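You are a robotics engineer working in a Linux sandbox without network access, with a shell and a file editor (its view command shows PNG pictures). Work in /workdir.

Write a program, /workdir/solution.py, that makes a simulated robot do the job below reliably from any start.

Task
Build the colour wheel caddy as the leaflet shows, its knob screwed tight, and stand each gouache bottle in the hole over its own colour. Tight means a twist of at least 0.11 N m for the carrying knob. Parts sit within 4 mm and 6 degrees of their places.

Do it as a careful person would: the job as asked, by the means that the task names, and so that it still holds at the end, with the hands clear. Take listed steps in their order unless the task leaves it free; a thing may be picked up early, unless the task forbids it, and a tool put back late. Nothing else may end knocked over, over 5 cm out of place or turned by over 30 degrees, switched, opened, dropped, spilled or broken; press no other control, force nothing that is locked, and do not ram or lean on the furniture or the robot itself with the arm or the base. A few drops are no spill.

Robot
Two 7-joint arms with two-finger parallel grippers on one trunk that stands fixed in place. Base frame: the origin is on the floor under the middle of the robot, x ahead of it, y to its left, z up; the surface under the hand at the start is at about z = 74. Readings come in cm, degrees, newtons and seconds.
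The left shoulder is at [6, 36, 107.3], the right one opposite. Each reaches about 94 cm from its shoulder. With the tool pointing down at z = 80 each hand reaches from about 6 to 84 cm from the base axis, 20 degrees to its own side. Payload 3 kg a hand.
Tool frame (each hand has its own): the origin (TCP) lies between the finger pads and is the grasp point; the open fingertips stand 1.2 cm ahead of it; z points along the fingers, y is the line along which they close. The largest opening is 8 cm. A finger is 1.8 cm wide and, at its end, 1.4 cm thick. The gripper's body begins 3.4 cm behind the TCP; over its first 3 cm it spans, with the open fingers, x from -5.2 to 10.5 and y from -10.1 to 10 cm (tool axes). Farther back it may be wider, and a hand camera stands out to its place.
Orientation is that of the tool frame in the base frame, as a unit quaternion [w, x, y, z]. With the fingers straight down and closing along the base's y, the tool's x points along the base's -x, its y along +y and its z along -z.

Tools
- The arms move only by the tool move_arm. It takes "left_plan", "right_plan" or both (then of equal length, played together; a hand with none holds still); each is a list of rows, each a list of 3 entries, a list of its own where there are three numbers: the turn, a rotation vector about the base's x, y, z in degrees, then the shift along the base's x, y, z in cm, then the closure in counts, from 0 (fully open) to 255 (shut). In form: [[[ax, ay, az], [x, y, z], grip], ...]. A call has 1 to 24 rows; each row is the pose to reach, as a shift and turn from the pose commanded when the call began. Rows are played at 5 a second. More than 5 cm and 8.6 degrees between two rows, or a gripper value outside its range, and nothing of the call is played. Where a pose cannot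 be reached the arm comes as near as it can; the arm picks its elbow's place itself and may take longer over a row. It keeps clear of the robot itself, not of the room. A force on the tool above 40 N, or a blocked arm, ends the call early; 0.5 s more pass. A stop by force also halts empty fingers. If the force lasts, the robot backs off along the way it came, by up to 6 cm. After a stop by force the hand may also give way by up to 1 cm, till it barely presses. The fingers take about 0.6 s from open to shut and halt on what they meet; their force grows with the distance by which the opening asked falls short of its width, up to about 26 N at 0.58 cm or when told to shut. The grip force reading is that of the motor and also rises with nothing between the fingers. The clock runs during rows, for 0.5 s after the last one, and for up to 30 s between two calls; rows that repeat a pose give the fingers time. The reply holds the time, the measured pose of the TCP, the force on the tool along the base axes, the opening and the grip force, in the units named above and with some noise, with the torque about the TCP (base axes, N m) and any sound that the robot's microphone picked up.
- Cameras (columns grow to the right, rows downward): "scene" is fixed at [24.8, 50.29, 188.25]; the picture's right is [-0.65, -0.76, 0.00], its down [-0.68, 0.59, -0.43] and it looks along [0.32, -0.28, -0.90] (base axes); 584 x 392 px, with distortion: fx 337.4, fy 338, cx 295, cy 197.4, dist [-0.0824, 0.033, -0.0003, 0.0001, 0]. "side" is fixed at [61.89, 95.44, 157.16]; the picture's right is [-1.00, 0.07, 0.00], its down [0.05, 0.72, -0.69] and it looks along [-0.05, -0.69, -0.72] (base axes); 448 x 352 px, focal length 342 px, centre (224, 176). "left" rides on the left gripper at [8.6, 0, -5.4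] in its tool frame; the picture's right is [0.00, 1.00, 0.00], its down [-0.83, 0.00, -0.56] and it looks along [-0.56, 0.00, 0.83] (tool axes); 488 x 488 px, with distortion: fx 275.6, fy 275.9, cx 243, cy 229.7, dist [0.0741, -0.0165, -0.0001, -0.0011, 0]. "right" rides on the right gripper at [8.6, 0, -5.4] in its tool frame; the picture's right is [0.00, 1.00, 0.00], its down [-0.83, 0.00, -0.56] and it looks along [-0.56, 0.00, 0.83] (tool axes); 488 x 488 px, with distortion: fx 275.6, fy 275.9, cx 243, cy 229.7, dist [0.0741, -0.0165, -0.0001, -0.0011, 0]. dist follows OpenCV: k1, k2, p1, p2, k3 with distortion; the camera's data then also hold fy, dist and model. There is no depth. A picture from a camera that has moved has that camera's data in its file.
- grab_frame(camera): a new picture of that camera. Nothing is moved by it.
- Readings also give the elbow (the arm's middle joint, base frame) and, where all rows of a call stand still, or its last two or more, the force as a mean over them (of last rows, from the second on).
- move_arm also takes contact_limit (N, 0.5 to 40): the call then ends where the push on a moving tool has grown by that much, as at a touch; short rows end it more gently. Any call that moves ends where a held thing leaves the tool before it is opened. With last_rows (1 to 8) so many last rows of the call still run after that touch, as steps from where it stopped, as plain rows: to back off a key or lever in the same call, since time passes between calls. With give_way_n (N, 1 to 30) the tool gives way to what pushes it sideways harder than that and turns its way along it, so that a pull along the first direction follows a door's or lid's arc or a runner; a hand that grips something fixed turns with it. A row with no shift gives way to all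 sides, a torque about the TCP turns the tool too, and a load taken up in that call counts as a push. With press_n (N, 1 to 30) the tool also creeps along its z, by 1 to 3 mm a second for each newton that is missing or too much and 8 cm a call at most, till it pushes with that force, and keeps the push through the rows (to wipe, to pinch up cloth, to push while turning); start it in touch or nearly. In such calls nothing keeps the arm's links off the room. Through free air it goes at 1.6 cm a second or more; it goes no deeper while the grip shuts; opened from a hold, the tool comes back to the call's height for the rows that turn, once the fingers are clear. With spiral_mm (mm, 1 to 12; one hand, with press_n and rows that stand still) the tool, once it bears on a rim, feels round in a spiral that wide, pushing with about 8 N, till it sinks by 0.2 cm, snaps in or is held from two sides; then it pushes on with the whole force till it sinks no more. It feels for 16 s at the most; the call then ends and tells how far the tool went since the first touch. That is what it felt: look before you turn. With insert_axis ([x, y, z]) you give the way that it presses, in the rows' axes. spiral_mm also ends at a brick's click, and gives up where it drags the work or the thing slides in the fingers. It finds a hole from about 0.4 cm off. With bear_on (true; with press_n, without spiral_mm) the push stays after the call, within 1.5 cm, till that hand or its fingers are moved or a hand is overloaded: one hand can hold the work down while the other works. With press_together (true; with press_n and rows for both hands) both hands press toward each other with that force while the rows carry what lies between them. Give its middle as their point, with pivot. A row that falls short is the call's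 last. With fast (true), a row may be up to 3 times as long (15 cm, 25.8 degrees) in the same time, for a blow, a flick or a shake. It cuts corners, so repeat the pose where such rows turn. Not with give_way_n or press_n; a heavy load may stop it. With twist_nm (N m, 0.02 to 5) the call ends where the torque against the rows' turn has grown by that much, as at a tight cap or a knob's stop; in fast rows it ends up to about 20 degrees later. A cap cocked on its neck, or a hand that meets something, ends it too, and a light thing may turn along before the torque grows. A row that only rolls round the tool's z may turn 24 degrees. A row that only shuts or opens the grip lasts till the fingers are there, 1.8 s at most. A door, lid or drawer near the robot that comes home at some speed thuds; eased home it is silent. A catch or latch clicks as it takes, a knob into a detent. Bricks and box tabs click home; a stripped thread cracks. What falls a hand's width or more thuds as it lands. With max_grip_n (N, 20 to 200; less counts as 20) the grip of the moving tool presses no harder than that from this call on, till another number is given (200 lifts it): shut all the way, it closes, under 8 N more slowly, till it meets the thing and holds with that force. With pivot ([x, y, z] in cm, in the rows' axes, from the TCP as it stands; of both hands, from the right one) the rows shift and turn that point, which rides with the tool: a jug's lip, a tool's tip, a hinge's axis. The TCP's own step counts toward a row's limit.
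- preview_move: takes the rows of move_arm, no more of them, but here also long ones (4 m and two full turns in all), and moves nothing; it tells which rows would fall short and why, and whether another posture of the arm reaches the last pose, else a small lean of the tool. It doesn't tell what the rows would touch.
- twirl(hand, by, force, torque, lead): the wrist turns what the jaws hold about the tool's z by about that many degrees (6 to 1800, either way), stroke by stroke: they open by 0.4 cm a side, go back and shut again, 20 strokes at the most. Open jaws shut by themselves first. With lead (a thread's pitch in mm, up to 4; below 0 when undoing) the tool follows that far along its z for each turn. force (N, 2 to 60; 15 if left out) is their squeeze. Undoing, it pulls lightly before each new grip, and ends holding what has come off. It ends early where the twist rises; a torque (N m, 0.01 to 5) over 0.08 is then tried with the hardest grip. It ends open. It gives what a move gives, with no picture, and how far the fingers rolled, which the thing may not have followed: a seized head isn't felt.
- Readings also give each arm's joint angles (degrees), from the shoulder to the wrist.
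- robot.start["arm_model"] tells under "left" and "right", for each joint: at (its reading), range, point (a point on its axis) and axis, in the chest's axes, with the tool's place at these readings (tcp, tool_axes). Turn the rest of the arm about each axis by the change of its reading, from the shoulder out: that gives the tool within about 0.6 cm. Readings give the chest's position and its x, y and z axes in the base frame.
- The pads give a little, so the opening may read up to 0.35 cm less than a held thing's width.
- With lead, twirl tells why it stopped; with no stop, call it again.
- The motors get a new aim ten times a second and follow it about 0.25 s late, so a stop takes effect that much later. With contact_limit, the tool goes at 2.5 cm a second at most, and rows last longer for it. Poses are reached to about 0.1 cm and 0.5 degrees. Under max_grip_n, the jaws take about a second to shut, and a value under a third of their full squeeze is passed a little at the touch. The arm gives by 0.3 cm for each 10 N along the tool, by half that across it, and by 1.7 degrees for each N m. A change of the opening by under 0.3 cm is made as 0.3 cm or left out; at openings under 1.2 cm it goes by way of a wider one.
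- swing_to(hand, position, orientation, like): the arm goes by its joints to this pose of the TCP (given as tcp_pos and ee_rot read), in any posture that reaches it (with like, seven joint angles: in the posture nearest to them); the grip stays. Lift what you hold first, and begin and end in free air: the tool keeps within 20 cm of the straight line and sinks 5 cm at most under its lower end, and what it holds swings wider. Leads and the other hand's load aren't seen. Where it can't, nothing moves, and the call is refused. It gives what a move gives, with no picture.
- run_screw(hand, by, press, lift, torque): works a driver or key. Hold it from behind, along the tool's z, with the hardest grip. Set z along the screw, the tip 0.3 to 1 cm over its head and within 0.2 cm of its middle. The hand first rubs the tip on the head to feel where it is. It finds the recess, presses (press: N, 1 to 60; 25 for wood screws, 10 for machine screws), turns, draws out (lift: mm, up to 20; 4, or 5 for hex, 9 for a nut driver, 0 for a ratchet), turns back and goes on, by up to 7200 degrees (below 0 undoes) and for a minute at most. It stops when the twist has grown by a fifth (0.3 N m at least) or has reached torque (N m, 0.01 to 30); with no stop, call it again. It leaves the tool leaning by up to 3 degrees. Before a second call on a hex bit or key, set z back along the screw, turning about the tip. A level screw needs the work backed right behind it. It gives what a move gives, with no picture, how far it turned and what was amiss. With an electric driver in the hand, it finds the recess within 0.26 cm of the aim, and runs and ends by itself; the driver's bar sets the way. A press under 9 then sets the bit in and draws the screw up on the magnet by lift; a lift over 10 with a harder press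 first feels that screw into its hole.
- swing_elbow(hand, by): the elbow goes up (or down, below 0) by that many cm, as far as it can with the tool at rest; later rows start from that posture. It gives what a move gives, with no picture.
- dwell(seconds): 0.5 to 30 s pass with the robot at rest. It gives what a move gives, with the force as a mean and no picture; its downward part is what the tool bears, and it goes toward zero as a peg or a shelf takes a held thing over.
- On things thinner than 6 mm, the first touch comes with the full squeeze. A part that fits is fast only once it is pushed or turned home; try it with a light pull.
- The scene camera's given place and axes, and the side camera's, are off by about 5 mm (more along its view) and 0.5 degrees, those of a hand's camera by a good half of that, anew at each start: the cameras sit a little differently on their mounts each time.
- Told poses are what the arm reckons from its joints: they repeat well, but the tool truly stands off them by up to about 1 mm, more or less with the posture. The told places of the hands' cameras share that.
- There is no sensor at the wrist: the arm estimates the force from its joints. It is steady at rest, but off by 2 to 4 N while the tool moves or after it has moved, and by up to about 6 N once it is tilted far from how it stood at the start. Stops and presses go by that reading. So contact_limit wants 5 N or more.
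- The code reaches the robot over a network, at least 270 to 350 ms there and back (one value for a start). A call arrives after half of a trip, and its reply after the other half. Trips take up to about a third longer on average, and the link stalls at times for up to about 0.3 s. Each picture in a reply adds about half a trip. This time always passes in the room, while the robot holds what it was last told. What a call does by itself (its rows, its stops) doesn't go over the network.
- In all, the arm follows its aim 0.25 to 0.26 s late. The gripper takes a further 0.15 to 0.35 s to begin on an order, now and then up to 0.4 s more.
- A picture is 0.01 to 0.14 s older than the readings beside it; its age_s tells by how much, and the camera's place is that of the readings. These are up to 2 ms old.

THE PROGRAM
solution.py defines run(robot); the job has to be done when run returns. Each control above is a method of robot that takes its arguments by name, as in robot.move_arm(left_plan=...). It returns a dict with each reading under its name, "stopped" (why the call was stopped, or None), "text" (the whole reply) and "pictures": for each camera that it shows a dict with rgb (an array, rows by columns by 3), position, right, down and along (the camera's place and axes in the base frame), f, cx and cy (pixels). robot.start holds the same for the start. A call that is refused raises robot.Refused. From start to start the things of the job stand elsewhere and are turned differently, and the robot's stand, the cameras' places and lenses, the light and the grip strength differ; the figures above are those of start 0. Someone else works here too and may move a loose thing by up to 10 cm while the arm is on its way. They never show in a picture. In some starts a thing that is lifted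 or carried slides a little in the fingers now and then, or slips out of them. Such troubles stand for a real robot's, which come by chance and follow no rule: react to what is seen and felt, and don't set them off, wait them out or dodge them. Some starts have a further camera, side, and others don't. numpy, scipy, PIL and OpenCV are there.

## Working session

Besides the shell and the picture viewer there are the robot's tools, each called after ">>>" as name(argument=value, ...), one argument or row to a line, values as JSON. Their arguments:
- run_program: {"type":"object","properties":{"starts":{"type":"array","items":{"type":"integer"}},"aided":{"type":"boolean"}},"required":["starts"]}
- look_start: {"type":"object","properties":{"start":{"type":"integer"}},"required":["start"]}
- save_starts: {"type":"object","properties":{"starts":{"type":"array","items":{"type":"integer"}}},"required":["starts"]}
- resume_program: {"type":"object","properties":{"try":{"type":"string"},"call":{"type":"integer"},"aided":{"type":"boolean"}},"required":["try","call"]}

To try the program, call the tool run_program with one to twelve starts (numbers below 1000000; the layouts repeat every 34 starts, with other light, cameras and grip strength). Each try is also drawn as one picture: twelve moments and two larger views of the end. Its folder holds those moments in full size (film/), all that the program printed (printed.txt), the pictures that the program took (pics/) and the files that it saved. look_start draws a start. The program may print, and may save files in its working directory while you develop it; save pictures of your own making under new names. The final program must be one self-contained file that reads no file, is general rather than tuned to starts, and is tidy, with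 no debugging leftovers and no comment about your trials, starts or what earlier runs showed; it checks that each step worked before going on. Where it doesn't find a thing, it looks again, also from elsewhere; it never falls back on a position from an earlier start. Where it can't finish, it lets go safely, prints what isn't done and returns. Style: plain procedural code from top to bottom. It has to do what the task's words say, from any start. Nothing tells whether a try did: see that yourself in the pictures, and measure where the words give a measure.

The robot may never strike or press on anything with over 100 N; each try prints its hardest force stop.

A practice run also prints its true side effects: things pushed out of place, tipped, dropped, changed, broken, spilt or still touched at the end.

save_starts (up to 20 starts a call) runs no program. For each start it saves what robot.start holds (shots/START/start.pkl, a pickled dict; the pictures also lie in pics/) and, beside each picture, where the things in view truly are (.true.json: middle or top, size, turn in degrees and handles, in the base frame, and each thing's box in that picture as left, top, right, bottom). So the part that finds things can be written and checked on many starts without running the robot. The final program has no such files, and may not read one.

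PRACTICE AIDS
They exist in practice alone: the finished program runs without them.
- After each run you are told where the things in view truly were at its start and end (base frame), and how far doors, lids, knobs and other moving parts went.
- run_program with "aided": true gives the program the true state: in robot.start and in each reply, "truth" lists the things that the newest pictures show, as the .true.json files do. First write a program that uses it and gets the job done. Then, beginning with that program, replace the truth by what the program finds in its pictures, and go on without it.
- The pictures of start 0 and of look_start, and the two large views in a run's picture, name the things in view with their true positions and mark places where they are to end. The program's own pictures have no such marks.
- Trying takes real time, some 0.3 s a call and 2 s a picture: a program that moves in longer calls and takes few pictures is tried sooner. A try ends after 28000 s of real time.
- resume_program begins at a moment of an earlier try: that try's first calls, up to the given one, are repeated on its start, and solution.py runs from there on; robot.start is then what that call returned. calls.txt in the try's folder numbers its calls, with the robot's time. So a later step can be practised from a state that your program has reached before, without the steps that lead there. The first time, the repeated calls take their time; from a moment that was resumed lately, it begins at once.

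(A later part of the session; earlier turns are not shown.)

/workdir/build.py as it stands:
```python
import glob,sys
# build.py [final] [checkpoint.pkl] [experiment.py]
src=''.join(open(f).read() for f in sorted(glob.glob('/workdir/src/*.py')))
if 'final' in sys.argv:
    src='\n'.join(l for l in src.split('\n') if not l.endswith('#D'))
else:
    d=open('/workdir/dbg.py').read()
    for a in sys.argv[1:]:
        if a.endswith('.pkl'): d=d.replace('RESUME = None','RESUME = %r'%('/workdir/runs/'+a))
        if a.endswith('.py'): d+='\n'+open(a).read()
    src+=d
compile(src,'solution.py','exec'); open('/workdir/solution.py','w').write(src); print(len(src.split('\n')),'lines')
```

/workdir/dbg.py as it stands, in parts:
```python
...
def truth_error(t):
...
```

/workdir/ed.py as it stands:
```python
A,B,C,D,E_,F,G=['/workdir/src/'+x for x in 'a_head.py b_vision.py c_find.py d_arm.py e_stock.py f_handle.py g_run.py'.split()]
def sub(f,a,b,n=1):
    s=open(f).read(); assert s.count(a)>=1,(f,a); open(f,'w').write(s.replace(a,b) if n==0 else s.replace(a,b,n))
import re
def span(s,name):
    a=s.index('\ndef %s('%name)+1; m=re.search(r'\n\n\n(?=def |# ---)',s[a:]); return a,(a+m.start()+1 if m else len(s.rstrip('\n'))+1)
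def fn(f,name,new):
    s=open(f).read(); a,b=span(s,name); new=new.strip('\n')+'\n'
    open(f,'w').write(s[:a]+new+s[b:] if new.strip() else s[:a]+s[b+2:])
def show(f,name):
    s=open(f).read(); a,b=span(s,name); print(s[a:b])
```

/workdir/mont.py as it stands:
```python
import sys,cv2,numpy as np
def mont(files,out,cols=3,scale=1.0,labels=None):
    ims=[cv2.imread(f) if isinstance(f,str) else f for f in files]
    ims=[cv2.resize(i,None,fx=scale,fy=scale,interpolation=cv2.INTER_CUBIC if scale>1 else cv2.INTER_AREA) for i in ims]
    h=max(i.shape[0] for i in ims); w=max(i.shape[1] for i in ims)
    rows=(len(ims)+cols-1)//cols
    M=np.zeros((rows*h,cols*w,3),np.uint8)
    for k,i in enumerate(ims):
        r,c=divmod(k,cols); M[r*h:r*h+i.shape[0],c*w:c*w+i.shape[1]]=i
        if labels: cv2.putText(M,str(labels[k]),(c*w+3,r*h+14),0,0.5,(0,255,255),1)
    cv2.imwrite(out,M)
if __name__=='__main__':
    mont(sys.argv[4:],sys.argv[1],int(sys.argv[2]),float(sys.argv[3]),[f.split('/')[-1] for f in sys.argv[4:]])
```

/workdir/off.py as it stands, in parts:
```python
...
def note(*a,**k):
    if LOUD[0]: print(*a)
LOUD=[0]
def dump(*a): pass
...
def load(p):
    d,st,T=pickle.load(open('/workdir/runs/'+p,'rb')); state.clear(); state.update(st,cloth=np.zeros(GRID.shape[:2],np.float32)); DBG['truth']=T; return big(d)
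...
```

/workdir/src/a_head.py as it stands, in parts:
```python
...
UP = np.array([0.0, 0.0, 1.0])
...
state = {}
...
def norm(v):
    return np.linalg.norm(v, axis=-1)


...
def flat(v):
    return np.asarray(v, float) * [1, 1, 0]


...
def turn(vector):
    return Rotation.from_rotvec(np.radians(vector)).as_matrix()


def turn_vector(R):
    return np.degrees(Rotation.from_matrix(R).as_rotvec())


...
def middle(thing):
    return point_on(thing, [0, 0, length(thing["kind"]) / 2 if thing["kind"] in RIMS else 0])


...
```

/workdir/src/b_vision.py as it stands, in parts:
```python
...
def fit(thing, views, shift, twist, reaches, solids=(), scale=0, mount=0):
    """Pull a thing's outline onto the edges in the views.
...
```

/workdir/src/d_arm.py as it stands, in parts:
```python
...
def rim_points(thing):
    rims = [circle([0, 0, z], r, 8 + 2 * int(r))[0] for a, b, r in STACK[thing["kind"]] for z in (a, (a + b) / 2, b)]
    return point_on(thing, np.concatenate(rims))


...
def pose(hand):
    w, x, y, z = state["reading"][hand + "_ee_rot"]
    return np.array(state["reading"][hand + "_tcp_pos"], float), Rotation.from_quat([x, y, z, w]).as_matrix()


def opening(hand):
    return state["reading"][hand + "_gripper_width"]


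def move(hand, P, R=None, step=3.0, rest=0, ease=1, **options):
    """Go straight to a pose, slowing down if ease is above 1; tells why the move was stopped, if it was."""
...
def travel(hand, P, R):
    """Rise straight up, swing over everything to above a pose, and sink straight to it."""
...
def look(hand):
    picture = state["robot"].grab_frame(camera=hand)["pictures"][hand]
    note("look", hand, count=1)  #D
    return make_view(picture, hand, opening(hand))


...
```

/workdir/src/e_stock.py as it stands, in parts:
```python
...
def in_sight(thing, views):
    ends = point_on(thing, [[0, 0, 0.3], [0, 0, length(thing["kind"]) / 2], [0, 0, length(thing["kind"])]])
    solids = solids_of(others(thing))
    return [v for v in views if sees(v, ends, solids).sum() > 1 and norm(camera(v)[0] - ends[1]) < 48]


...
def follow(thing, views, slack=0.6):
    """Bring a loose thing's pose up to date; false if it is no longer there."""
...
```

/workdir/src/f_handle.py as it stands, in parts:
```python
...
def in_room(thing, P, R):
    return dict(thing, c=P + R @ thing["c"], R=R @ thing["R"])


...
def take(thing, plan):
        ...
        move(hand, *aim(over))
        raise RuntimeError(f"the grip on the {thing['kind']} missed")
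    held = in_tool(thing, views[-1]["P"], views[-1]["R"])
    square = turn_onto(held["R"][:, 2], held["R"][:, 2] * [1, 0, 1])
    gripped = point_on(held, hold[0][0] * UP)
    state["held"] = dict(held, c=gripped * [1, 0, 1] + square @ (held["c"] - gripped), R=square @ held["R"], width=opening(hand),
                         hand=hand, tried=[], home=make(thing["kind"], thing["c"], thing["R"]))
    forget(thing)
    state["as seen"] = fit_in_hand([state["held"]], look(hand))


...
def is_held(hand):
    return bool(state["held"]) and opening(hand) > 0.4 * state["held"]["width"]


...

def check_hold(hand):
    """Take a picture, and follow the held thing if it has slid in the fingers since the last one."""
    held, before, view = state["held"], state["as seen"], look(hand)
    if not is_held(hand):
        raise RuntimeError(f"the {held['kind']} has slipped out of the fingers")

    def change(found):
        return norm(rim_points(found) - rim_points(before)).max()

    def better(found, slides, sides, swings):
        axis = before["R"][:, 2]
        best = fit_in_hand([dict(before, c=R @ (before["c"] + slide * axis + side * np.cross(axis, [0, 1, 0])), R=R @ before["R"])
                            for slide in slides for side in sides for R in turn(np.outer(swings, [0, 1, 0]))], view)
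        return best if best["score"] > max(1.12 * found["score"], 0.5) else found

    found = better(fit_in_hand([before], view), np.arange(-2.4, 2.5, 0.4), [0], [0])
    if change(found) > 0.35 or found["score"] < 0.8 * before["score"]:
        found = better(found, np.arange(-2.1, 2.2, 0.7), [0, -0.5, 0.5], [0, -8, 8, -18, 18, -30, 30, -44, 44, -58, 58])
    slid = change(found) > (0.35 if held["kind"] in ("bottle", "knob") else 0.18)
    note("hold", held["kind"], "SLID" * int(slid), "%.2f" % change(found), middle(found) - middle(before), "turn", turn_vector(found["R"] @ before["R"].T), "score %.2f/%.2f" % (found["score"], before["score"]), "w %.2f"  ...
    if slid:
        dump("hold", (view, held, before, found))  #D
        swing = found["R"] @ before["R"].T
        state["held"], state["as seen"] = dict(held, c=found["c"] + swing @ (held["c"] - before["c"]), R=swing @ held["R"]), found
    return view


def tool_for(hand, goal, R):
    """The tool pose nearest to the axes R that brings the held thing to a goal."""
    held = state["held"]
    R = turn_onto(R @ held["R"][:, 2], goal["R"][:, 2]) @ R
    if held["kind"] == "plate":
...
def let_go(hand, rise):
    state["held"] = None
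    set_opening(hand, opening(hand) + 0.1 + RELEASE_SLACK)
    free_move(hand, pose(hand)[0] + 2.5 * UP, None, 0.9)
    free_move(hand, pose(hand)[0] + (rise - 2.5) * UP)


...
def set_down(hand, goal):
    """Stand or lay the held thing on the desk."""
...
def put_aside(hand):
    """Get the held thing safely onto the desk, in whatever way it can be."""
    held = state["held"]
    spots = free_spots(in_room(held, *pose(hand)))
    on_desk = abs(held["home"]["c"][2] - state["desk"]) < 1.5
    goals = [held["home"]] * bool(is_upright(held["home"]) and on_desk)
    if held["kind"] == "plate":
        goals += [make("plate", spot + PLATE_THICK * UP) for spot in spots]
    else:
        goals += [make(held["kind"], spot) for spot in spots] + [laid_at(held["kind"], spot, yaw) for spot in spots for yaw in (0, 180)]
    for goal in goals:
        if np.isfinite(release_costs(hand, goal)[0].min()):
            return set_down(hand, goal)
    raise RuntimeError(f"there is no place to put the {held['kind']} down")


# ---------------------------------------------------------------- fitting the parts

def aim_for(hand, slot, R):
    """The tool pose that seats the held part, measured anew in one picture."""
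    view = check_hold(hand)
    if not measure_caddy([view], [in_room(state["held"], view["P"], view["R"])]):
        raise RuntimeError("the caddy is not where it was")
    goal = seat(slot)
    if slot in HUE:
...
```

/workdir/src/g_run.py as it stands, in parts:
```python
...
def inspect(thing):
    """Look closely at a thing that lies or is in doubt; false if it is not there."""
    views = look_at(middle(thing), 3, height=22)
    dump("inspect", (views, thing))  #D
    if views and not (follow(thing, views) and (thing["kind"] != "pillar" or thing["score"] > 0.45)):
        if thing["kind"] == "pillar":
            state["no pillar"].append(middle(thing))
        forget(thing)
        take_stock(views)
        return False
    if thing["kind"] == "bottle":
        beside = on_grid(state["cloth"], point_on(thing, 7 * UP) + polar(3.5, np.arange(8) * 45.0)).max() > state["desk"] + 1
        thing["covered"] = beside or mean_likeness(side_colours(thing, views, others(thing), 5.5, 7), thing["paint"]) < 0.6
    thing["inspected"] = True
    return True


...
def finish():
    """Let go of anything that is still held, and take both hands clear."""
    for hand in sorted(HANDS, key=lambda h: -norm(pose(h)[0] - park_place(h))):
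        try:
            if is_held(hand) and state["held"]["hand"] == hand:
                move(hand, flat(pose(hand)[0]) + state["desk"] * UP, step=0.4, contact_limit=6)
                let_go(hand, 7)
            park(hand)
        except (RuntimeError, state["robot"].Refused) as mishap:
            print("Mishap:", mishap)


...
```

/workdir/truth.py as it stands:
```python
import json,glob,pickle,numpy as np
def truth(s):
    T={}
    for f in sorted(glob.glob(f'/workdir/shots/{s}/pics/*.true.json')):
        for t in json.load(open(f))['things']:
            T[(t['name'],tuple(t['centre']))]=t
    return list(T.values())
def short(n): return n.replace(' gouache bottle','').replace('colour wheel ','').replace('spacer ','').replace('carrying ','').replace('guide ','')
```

View /workdir/v/m1.png

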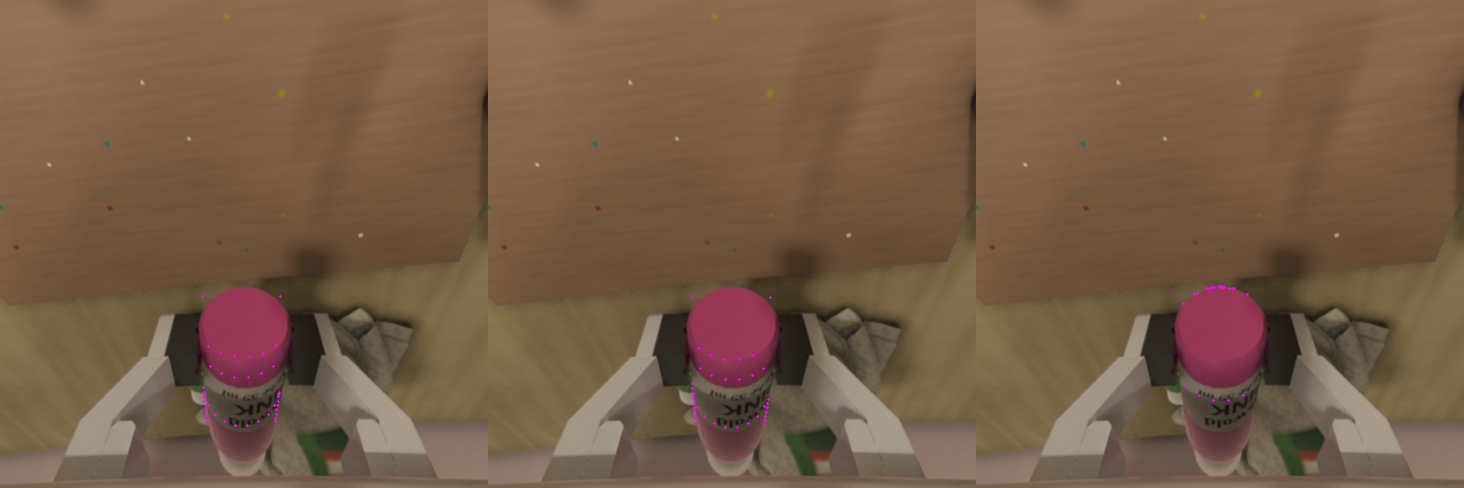

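```bash
cd /workdir && cat pm.py; python3 - <<'E'
from ed import *
fn(F,'fit_in_hand','''
def fit_in_hand(seed, view, slack=1.0, reaches=(8, 5, 3, 2, 2)):
    return fit(seed, [dict(view, P=np.zeros(3), R=np.eye(3))], slack * np.array([0.25, 0.15, 0.25]), slack * np.array([1, 3, 1]), reaches)
''')
fn(F,'check_hold','''
def check_hold(hand):
    """Take a picture, and follow the held thing if it has slid in the fingers since the last one."""
    held, (before, old_view), view = state["held"], state["as seen"], look(hand)
    if not is_held(hand):
        raise RuntimeError(f"the {held['kind']} has slipped out of the fingers")

    def change(found):
        return norm(rim_points(found) - rim_points(before)).max()

    def gain(found):
        return fit_in_hand(found, view, 0.01, [2])["score"] - fit_in_hand(found, old_view, 0.01, [2])["score"]

    def better(found, slides, sides, swings):
        axis = before["R"][:, 2]
        fits = [fit_in_hand(dict(before, c=R @ (before["c"] + slide * axis + side * np.cross(axis, [0, 1, 0])), R=R @ before["R"]), view)
                for slide in slides for side in sides for R in turn(np.outer(swings, [0, 1, 0]))]
        fits = [fit_in_hand(t, view) for t in fits if t["score"] > 0.9 * found["score"] and gain(t) > gain(before) + 0.15]
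        return max((t for t in fits if t["score"] > max(1.12 * found["score"], 0.5)), key=lambda t: t["score"], default=found)

    found = better(fit_in_hand(fit_in_hand(before, view), view), np.arange(-2.4, 2.5, 0.4), [0], [0])
    if change(found) > 0.35 or found["score"] < 0.8 * before["score"]:
        found = better(found, np.arange(-2.1, 2.2, 0.7), [0, -0.5, 0.5], [0, -8, 8, -18, 18, -30, 30, -44, 44, -58, 58])
    slid = change(found) > (0.35 if held["kind"] in ("bottle", "knob") else 0.18)
    note("hold", held["kind"], "SLID" * int(slid), "%.2f" % change(found), middle(found) - middle(before), "turn", turn_vector(found["R"] @ before["R"].T), "score %.2f/%.2f gain %.2f/%.2f" % (found["score"], before["score"], gain(found), gain(before)), "w %.2f" % (opening(hand) - held["width"]), truth_error(in_room(held, view["P"], view["R"])))  #D
    if slid:
        dump("hold", (view, held, before, found, old_view))  #D
        swing = found["R"] @ before["R"].T
        state["held"], state["as seen"] = dict(held, c=found["c"] + swing @ (held["c"] - before["c"]), R=swing @ held["R"]), (found, view)
    return view
''')
sub(F,'''    state["as seen"] = fit_in_hand([state["held"]], look(hand))
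''','''    view = look(hand)
    state["as seen"] = fit_in_hand(fit_in_hand(state["held"], view), view), view
''')
E
grep -h "hold .* SLID" runs/023_*/log.txt | cut -c1-200
```

```text
import sys,cv2,numpy as np,glob,os
# pm.py run x0 y0 x1 y1 zoom calls...
run=sys.argv[1]; x0,y0,x1,y1=map(int,sys.argv[2:6]); z=float(sys.argv[6]); ims=[]
looks=[int(l[:5]) for l in open(f'/workdir/runs/{run}/log.txt') if ' look ' in l]
pics=sorted(glob.glob(f'/workdir/runs/{run}/pics/*.png'),key=lambda f:int(os.path.basename(f).split('_')[0]))[-len(looks):]
for n in sys.argv[7:]:
    k=int(np.argmin(np.abs(np.array(looks)-int(n))))
    im=cv2.resize(cv2.imread(pics[k])[y0:y1,x0:x1],None,fx=z,fy=z,interpolation=cv2.INTER_CUBIC); cv2.putText(im,str(looks[k]),(3,14),0,.5,(255,255,255)); ims.append(im)
c=min(len(ims),max(1,1300//ims[0].shape[1]))
while len(ims)%c: ims.append(0*ims[0])
cv2.imwrite('/workdir/v/m.png',np.vstack([np.hstack(ims[i:i+c]) for i in range(0,len(ims),c)]))
 290 t 519.0 r 568 hold knob SLID 0.28 [ 0.19 -0.02  0.17] turn [-0.05 -0.4  -0.12] score 0.53/0.14 w 0.00 TRUE[carrying e[-0.1   0.06  0.12] tilt 78.4/80]
 484 t 886.2 r1099 hold bottle SLID 0.30 [-0.1   0.01 -0.09] turn [-0.11 -1.82 -0.06] score 0.63/0.63 w 0.00 TRUE[red e[-0.02 -0.   -0.11] tilt 0.1/0]
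 491 t 900.1 r1116 hold bottle SLID 0.28 [ 0.12 -0.01  0.06] turn [0.04 1.58 0.02] score 0.67/0.63 w 0.00 TRUE[red e[ 0.02  0.15 -0.07] tilt 0.5/1]
 693 t1298.4 r1713 hold bottle SLID 0.18 [ 0.01  0.03 -0.09] turn [0.01 0.92 0.23] score 0.65/0.35 w 0.00 TRUE[pink e[ 0.05 -0.02 -0.13] tilt 90.0/88]
 482 t 881.0 r1099 hold bottle SLID 0.21 [-0.1   0.05  0.13] turn [0.18 0.53 0.03] score 0.64/0.67 w 0.00 TRUE[green e[-0.03 -0.01  0.  ] tilt 0.2/0]
 559 t1027.3 r1412 hold bottle SLID 0.19 [ 0.14 -0.02  0.1 ] turn [-0.03 -0.33  0.05] score 0.53/0.44 w 0.00 TRUE[red e[ 0.24 -0.1   0.16] tilt 89.7/92]
 643 t1167.2 r1564 hold bottle SLID 0.20 [-0.15  0.01  0.09] turn [-0.16  0.38 -0.06] score 0.67/0.68 w 0.00 TRUE[teal e[ 0.09 -0.09  0.16] tilt 0.1/0]
 258 t 440.7 r 524 hold knob SLID 0.46 [ 0.42 -0.01 -0.16] turn [-0.06  0.25 -0.14] score 0.47/0.43 w 0.00 TRUE[carrying e[0.04 0.15 0.12] tilt 79.9/80]
 319 t 520.0 r 558 hold knob SLID 0.22 [0.11 0.02 0.05] turn [-0.06 -1.71 -0.25] score 0.41/0.10 w 0.00 TRUE[carrying e[-0.12 -0.12  0.11] tilt 78.4/80]
 643 t1095.8 r1407 hold bottle SLID 0.25 [-0.14 -0.01  0.17] turn [0.04 0.71 0.02] score 0.76/0.53 w 0.00 TRUE[green e[-0.13  0.07 -0.08] tilt 0.4/0]
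 329 t 532.1 r 611 hold knob SLID 0.22 [-0.1  -0.01  0.04] turn [-0.22  1.87  0.  ] score 0.71/0.66 w 0.00 TRUE[carrying e[-0.04  0.   -0.02] tilt 0.3/1]
 496 t 852.4 r1100 hold bottle SLID 0.56 [-0.14 -0.    0.24] turn [-0.14 -3.44  0.22] score 0.59/0.64 w 0.00 TRUE[red e[-0.    0.08  0.15] tilt 90.3/94]
 584 t1023.7 r1305 hold bottle SLID 0.20 [-0.08  0.04  0.16] turn [-0.16 -0.2   0.  ] score 0.46/0.58 w -0.13 TRUE[purple e[0.1  0.06 1.88] tilt 0.1/0]
 596 t1039.9 r1324 hold bottle SLID 0.24 [ 0.06  0.02 -0.11] turn [-0.42 -1.68  0.  ] score 0.41/0.46 w -0.13 TRUE[purple e[0.21 0.31 1.69] tilt 0.2/2]
 598 t1041.9 r1327 hold bottle SLID 0.21 [ 0.07 -0.01 -0.05] turn [-0.31 -1.41 -0.  ] score 0.42/0.41 w -0.13 TRUE[purple e[0.12 0.29 1.75] tilt 0.6/3]
 288 t 493.4 r 534 hold plate SLID 0.37 [0.01 0.01 0.31] turn [-0.3   0.16  0.51] score 0.85/0.90 w -0.04 TRUE[guide e[ 0.03 -0.06  0.45] tilt 0.4/0]
 435 t 772.0 r 921 hold bottle SLID 0.18 [-0.11 -0.01  0.11] turn [0.03 0.26 0.  ] score 0.73/0.67 w 0.00 TRUE[orange e[ 0.04 -0.02  0.  ] tilt 0.4/0]
 462 t 819.5 r 985 hold bottle SLID 0.21 [-0.12  0.    0.1 ] turn [ 0.11  0.69 -0.02] score 0.65/0.66 w 0.00 TRUE[red e[ 0.07 -0.04  0.06] tilt 0.5/0]
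 497 t 879.2 r1070 hold bottle SLID 0.22 [-0.16  0.01  0.14] turn [-0.32 -0.01 -0.11] score 0.72/0.72 w 0.00 TRUE[yellow e[0.09 0.04 0.03] tilt 0.3/0]
```

```bash
cd /workdir && cat > t17.py <<'E'
from off import *
import off,os
LOUD[0]=1
for f in sorted(glob.glob('runs/02[34]_*/d_hold*.pkl')):
    run=f.split('/')[1]; n=int(f[-8:-4])
    view,held,before,found=load(f[5:])[:4]
    looks=[int(l[:5]) for l in open(f'/workdir/runs/{run}/log.txt') if ' look ' in l]
    pics=sorted(glob.glob(f'/workdir/runs/{run}/pics/*.png'),key=lambda f:int(os.path.basename(f).split('_')[0]))[-len(looks):]
    k=looks.index(n)
    oldv=dict(view,image=cv2.GaussianBlur(cv2.imread(pics[k-1])[:,:,::-1].astype(np.float32),(0,0),.7))
    state['held']=held; state['as seen']=before,oldv
    off.look=lambda h:view; off.is_held=lambda h:True
    t=time.time(); print(run[-7:],n,end=' '); check_hold(held['hand']); 
    if time.time()-t>3: print('   time',time.time()-t)
E
python3 t17.py | cut -c1-175
```

```text
_start0 290 hold knob  0.28 [ 0.2  -0.02  0.17] turn [-0.04 -0.39 -0.11] score 0.53/0.14 gain 0.16/-0.03 w 0.00 TRUE[carrying e[-0.1   0.06  0.12] tilt 78.4/80]
_start0 484 hold bottle  0.29 [-0.1   0.01 -0.09] turn [-0.1  -1.76 -0.06] score 0.65/0.63 gain 0.05/-0.07 w 0.00 TRUE[red e[-0.02 -0.   -0.11] tilt 0.1/0]
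_start0 491 hold bottle  0.28 [ 0.13 -0.01  0.06] turn [0.04 1.58 0.03] score 0.67/0.63 gain 0.09/0.04 w 0.00 TRUE[red e[ 0.02  0.15 -0.07] tilt 0.5/1]
_start0 693 hold bottle  0.19 [ 0.01  0.03 -0.1 ] turn [0.01 0.94 0.25] score 0.65/0.35 gain 0.02/0.01 w 0.00 TRUE[pink e[ 0.05 -0.02 -0.13] tilt 90.0/88]
start11 482 hold bottle  0.21 [-0.1   0.05  0.12] turn [0.17 0.52 0.03] score 0.64/0.67 gain 0.01/-0.03 w 0.00 TRUE[green e[-0.03 -0.01  0.  ] tilt 0.2/0]
start11 559 hold bottle  0.20 [-0.02 -0.01  0.17] turn [-0.06  0.26  0.08] score 0.39/0.44 gain -0.03/0.02 w 0.00 TRUE[red e[ 0.24 -0.1   0.16] tilt 89.7/92]
start11 643 hold bottle  0.20 [-0.15  0.01  0.09] turn [-0.15  0.4  -0.06] score 0.67/0.68 gain -0.02/-0.14 w 0.00 TRUE[teal e[ 0.09 -0.09  0.16] tilt 0.1/0]
start16 258 hold knob SLID 2.53 [ 1.68 -0.09 -0.2 ] turn [-0.1  18.92 -0.17] score 0.68/0.43 gain 0.22/-0.05 w 0.00 TRUE[carrying e[0.04 0.15 0.12] tilt 79.9/80]
start19 319 hold knob  0.22 [0.1  0.02 0.06] turn [-0.07 -1.75 -0.26] score 0.40/0.10 gain 0.16/0.09 w 0.00 TRUE[carrying e[-0.12 -0.12  0.11] tilt 78.4/80]
start19 643 hold bottle  0.25 [-0.14 -0.01  0.17] turn [0.04 0.71 0.02] score 0.77/0.53 gain 0.20/0.17 w 0.00 TRUE[green e[-0.13  0.07 -0.08] tilt 0.4/0]
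start26 329 hold knob  0.22 [-0.1  -0.01  0.04] turn [-0.23  1.87  0.  ] score 0.70/0.66 gain 0.00/0.01 w 0.00 TRUE[carrying e[-0.04  0.   -0.02] tilt 0.3/1]
start26 496 hold bottle SLID 0.67 [-0.18 -0.    0.27] turn [-0.21 -4.12  0.35] score 0.60/0.64 gain 0.41/-0.44 w 0.00 TRUE[red e[-0.    0.08  0.15] tilt 90.3/94]
start26 584 hold bottle SLID 1.87 [0.04 0.03 1.86] turn [-0.24 -0.38  0.01] score 0.72/0.58 gain 0.50/-0.25 w -0.13 TRUE[purple e[0.1  0.06 1.88] tilt 0.1/0]
start26 596 hold bottle SLID 1.79 [0.17 0.04 1.73] turn [-0.66  1.23  0.02] score 0.68/0.46 gain 0.19/-0.08 w -0.13 TRUE[purple e[0.21 0.31 1.69] tilt 0.2/2]
start26 598 hold bottle  0.21 [ 0.08 -0.01 -0.06] turn [-0.28 -1.44 -0.  ] score 0.43/0.41 gain -0.01/-0.04 w -0.13 TRUE[purple e[0.12 0.29 1.75] tilt 0.6/3]
start28 288 hold plate SLID 0.38 [0.01 0.   0.31] turn [-0.33  0.15  0.51] score 0.85/0.90 gain 0.73/-0.70 w -0.04 TRUE[guide e[ 0.03 -0.06  0.45] tilt 0.4/0]
start28 435 hold bottle  0.19 [-0.12 -0.01  0.12] turn [0.03 0.27 0.  ] score 0.74/0.67 gain 0.09/-0.00 w 0.00 TRUE[orange e[ 0.04 -0.02  0.  ] tilt 0.4/0]
start28 462 hold bottle  0.21 [-0.12  0.    0.1 ] turn [ 0.12  0.69 -0.02] score 0.65/0.66 gain 0.04/-0.03 w 0.00 TRUE[red e[ 0.07 -0.04  0.06] tilt 0.5/0]
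start28 497 hold bottle  0.22 [-0.16  0.01  0.14] turn [-0.28 -0.09 -0.1 ] score 0.72/0.72 gain 0.06/-0.07 w 0.00 TRUE[yellow e[0.09 0.04 0.03] tilt 0.3/0]
start28 562 hold bottle SLID 4.72 [0.07 0.03 2.12] turn [ 0.03 29.56  0.1 ] score 0.94/0.54 gain 0.12/-0.13 w 0.00 TRUE[pink e[ 0.01  0.19 -0.08] tilt 90.0/90]
```

```bash
cd /workdir && python3 - <<'E'
from ed import *
sub(F,'gain(before) + 0.15]','gain(before) + 0.4]')
sub(F,'''            return set_down(hand, goal)
    raise RuntimeError(f"there is no place to put the {held['kind']} down")
''','''            return set_down(hand, goal)
    P, R = pose(hand)
    for spot in spots[:1]:
        thing = in_room(held, P, R)
        travel(hand, P + spot - flat(middle(thing)) + (9 - rim_points(thing)[:, 2].min()) * UP, R)
    lower_and_let_go(hand)


def lower_and_let_go(hand):
    move(hand, flat(pose(hand)[0]) + state["desk"] * UP, step=0.4, contact_limit=6)
    let_go(hand, 7)
''')
sub(G,'''                move(hand, flat(pose(hand)[0]) + state["desk"] * UP, step=0.4, contact_limit=6)
                let_go(hand, 7)
''','''                lower_and_let_go(hand)
''')
sub(G,'''    if thing["kind"] == "bottle":
        beside''','''    for other in state["loose"]:
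        if other is not thing and norm(middle(other) - middle(thing)) < 12 and len(in_sight(other, views)) > 1:
            follow(other, views)
    if thing["kind"] == "bottle":
        beside''')
E
python3 t17.py | grep SLID | cut -c1-175; python3 build.py
```

```text
start26 496 hold bottle SLID 0.67 [-0.18 -0.    0.27] turn [-0.21 -4.12  0.35] score 0.60/0.64 gain 0.41/-0.44 w 0.00 TRUE[red e[-0.    0.08  0.15] tilt 90.3/94]
start26 584 hold bottle SLID 1.87 [0.04 0.03 1.86] turn [-0.24 -0.38  0.01] score 0.72/0.58 gain 0.50/-0.25 w -0.13 TRUE[purple e[0.1  0.06 1.88] tilt 0.1/0]
start28 288 hold plate SLID 0.38 [0.01 0.   0.31] turn [-0.33  0.15  0.51] score 0.85/0.90 gain 0.73/-0.70 w -0.04 TRUE[guide e[ 0.03 -0.06  0.45] tilt 0.4/0]
2078 lines
```

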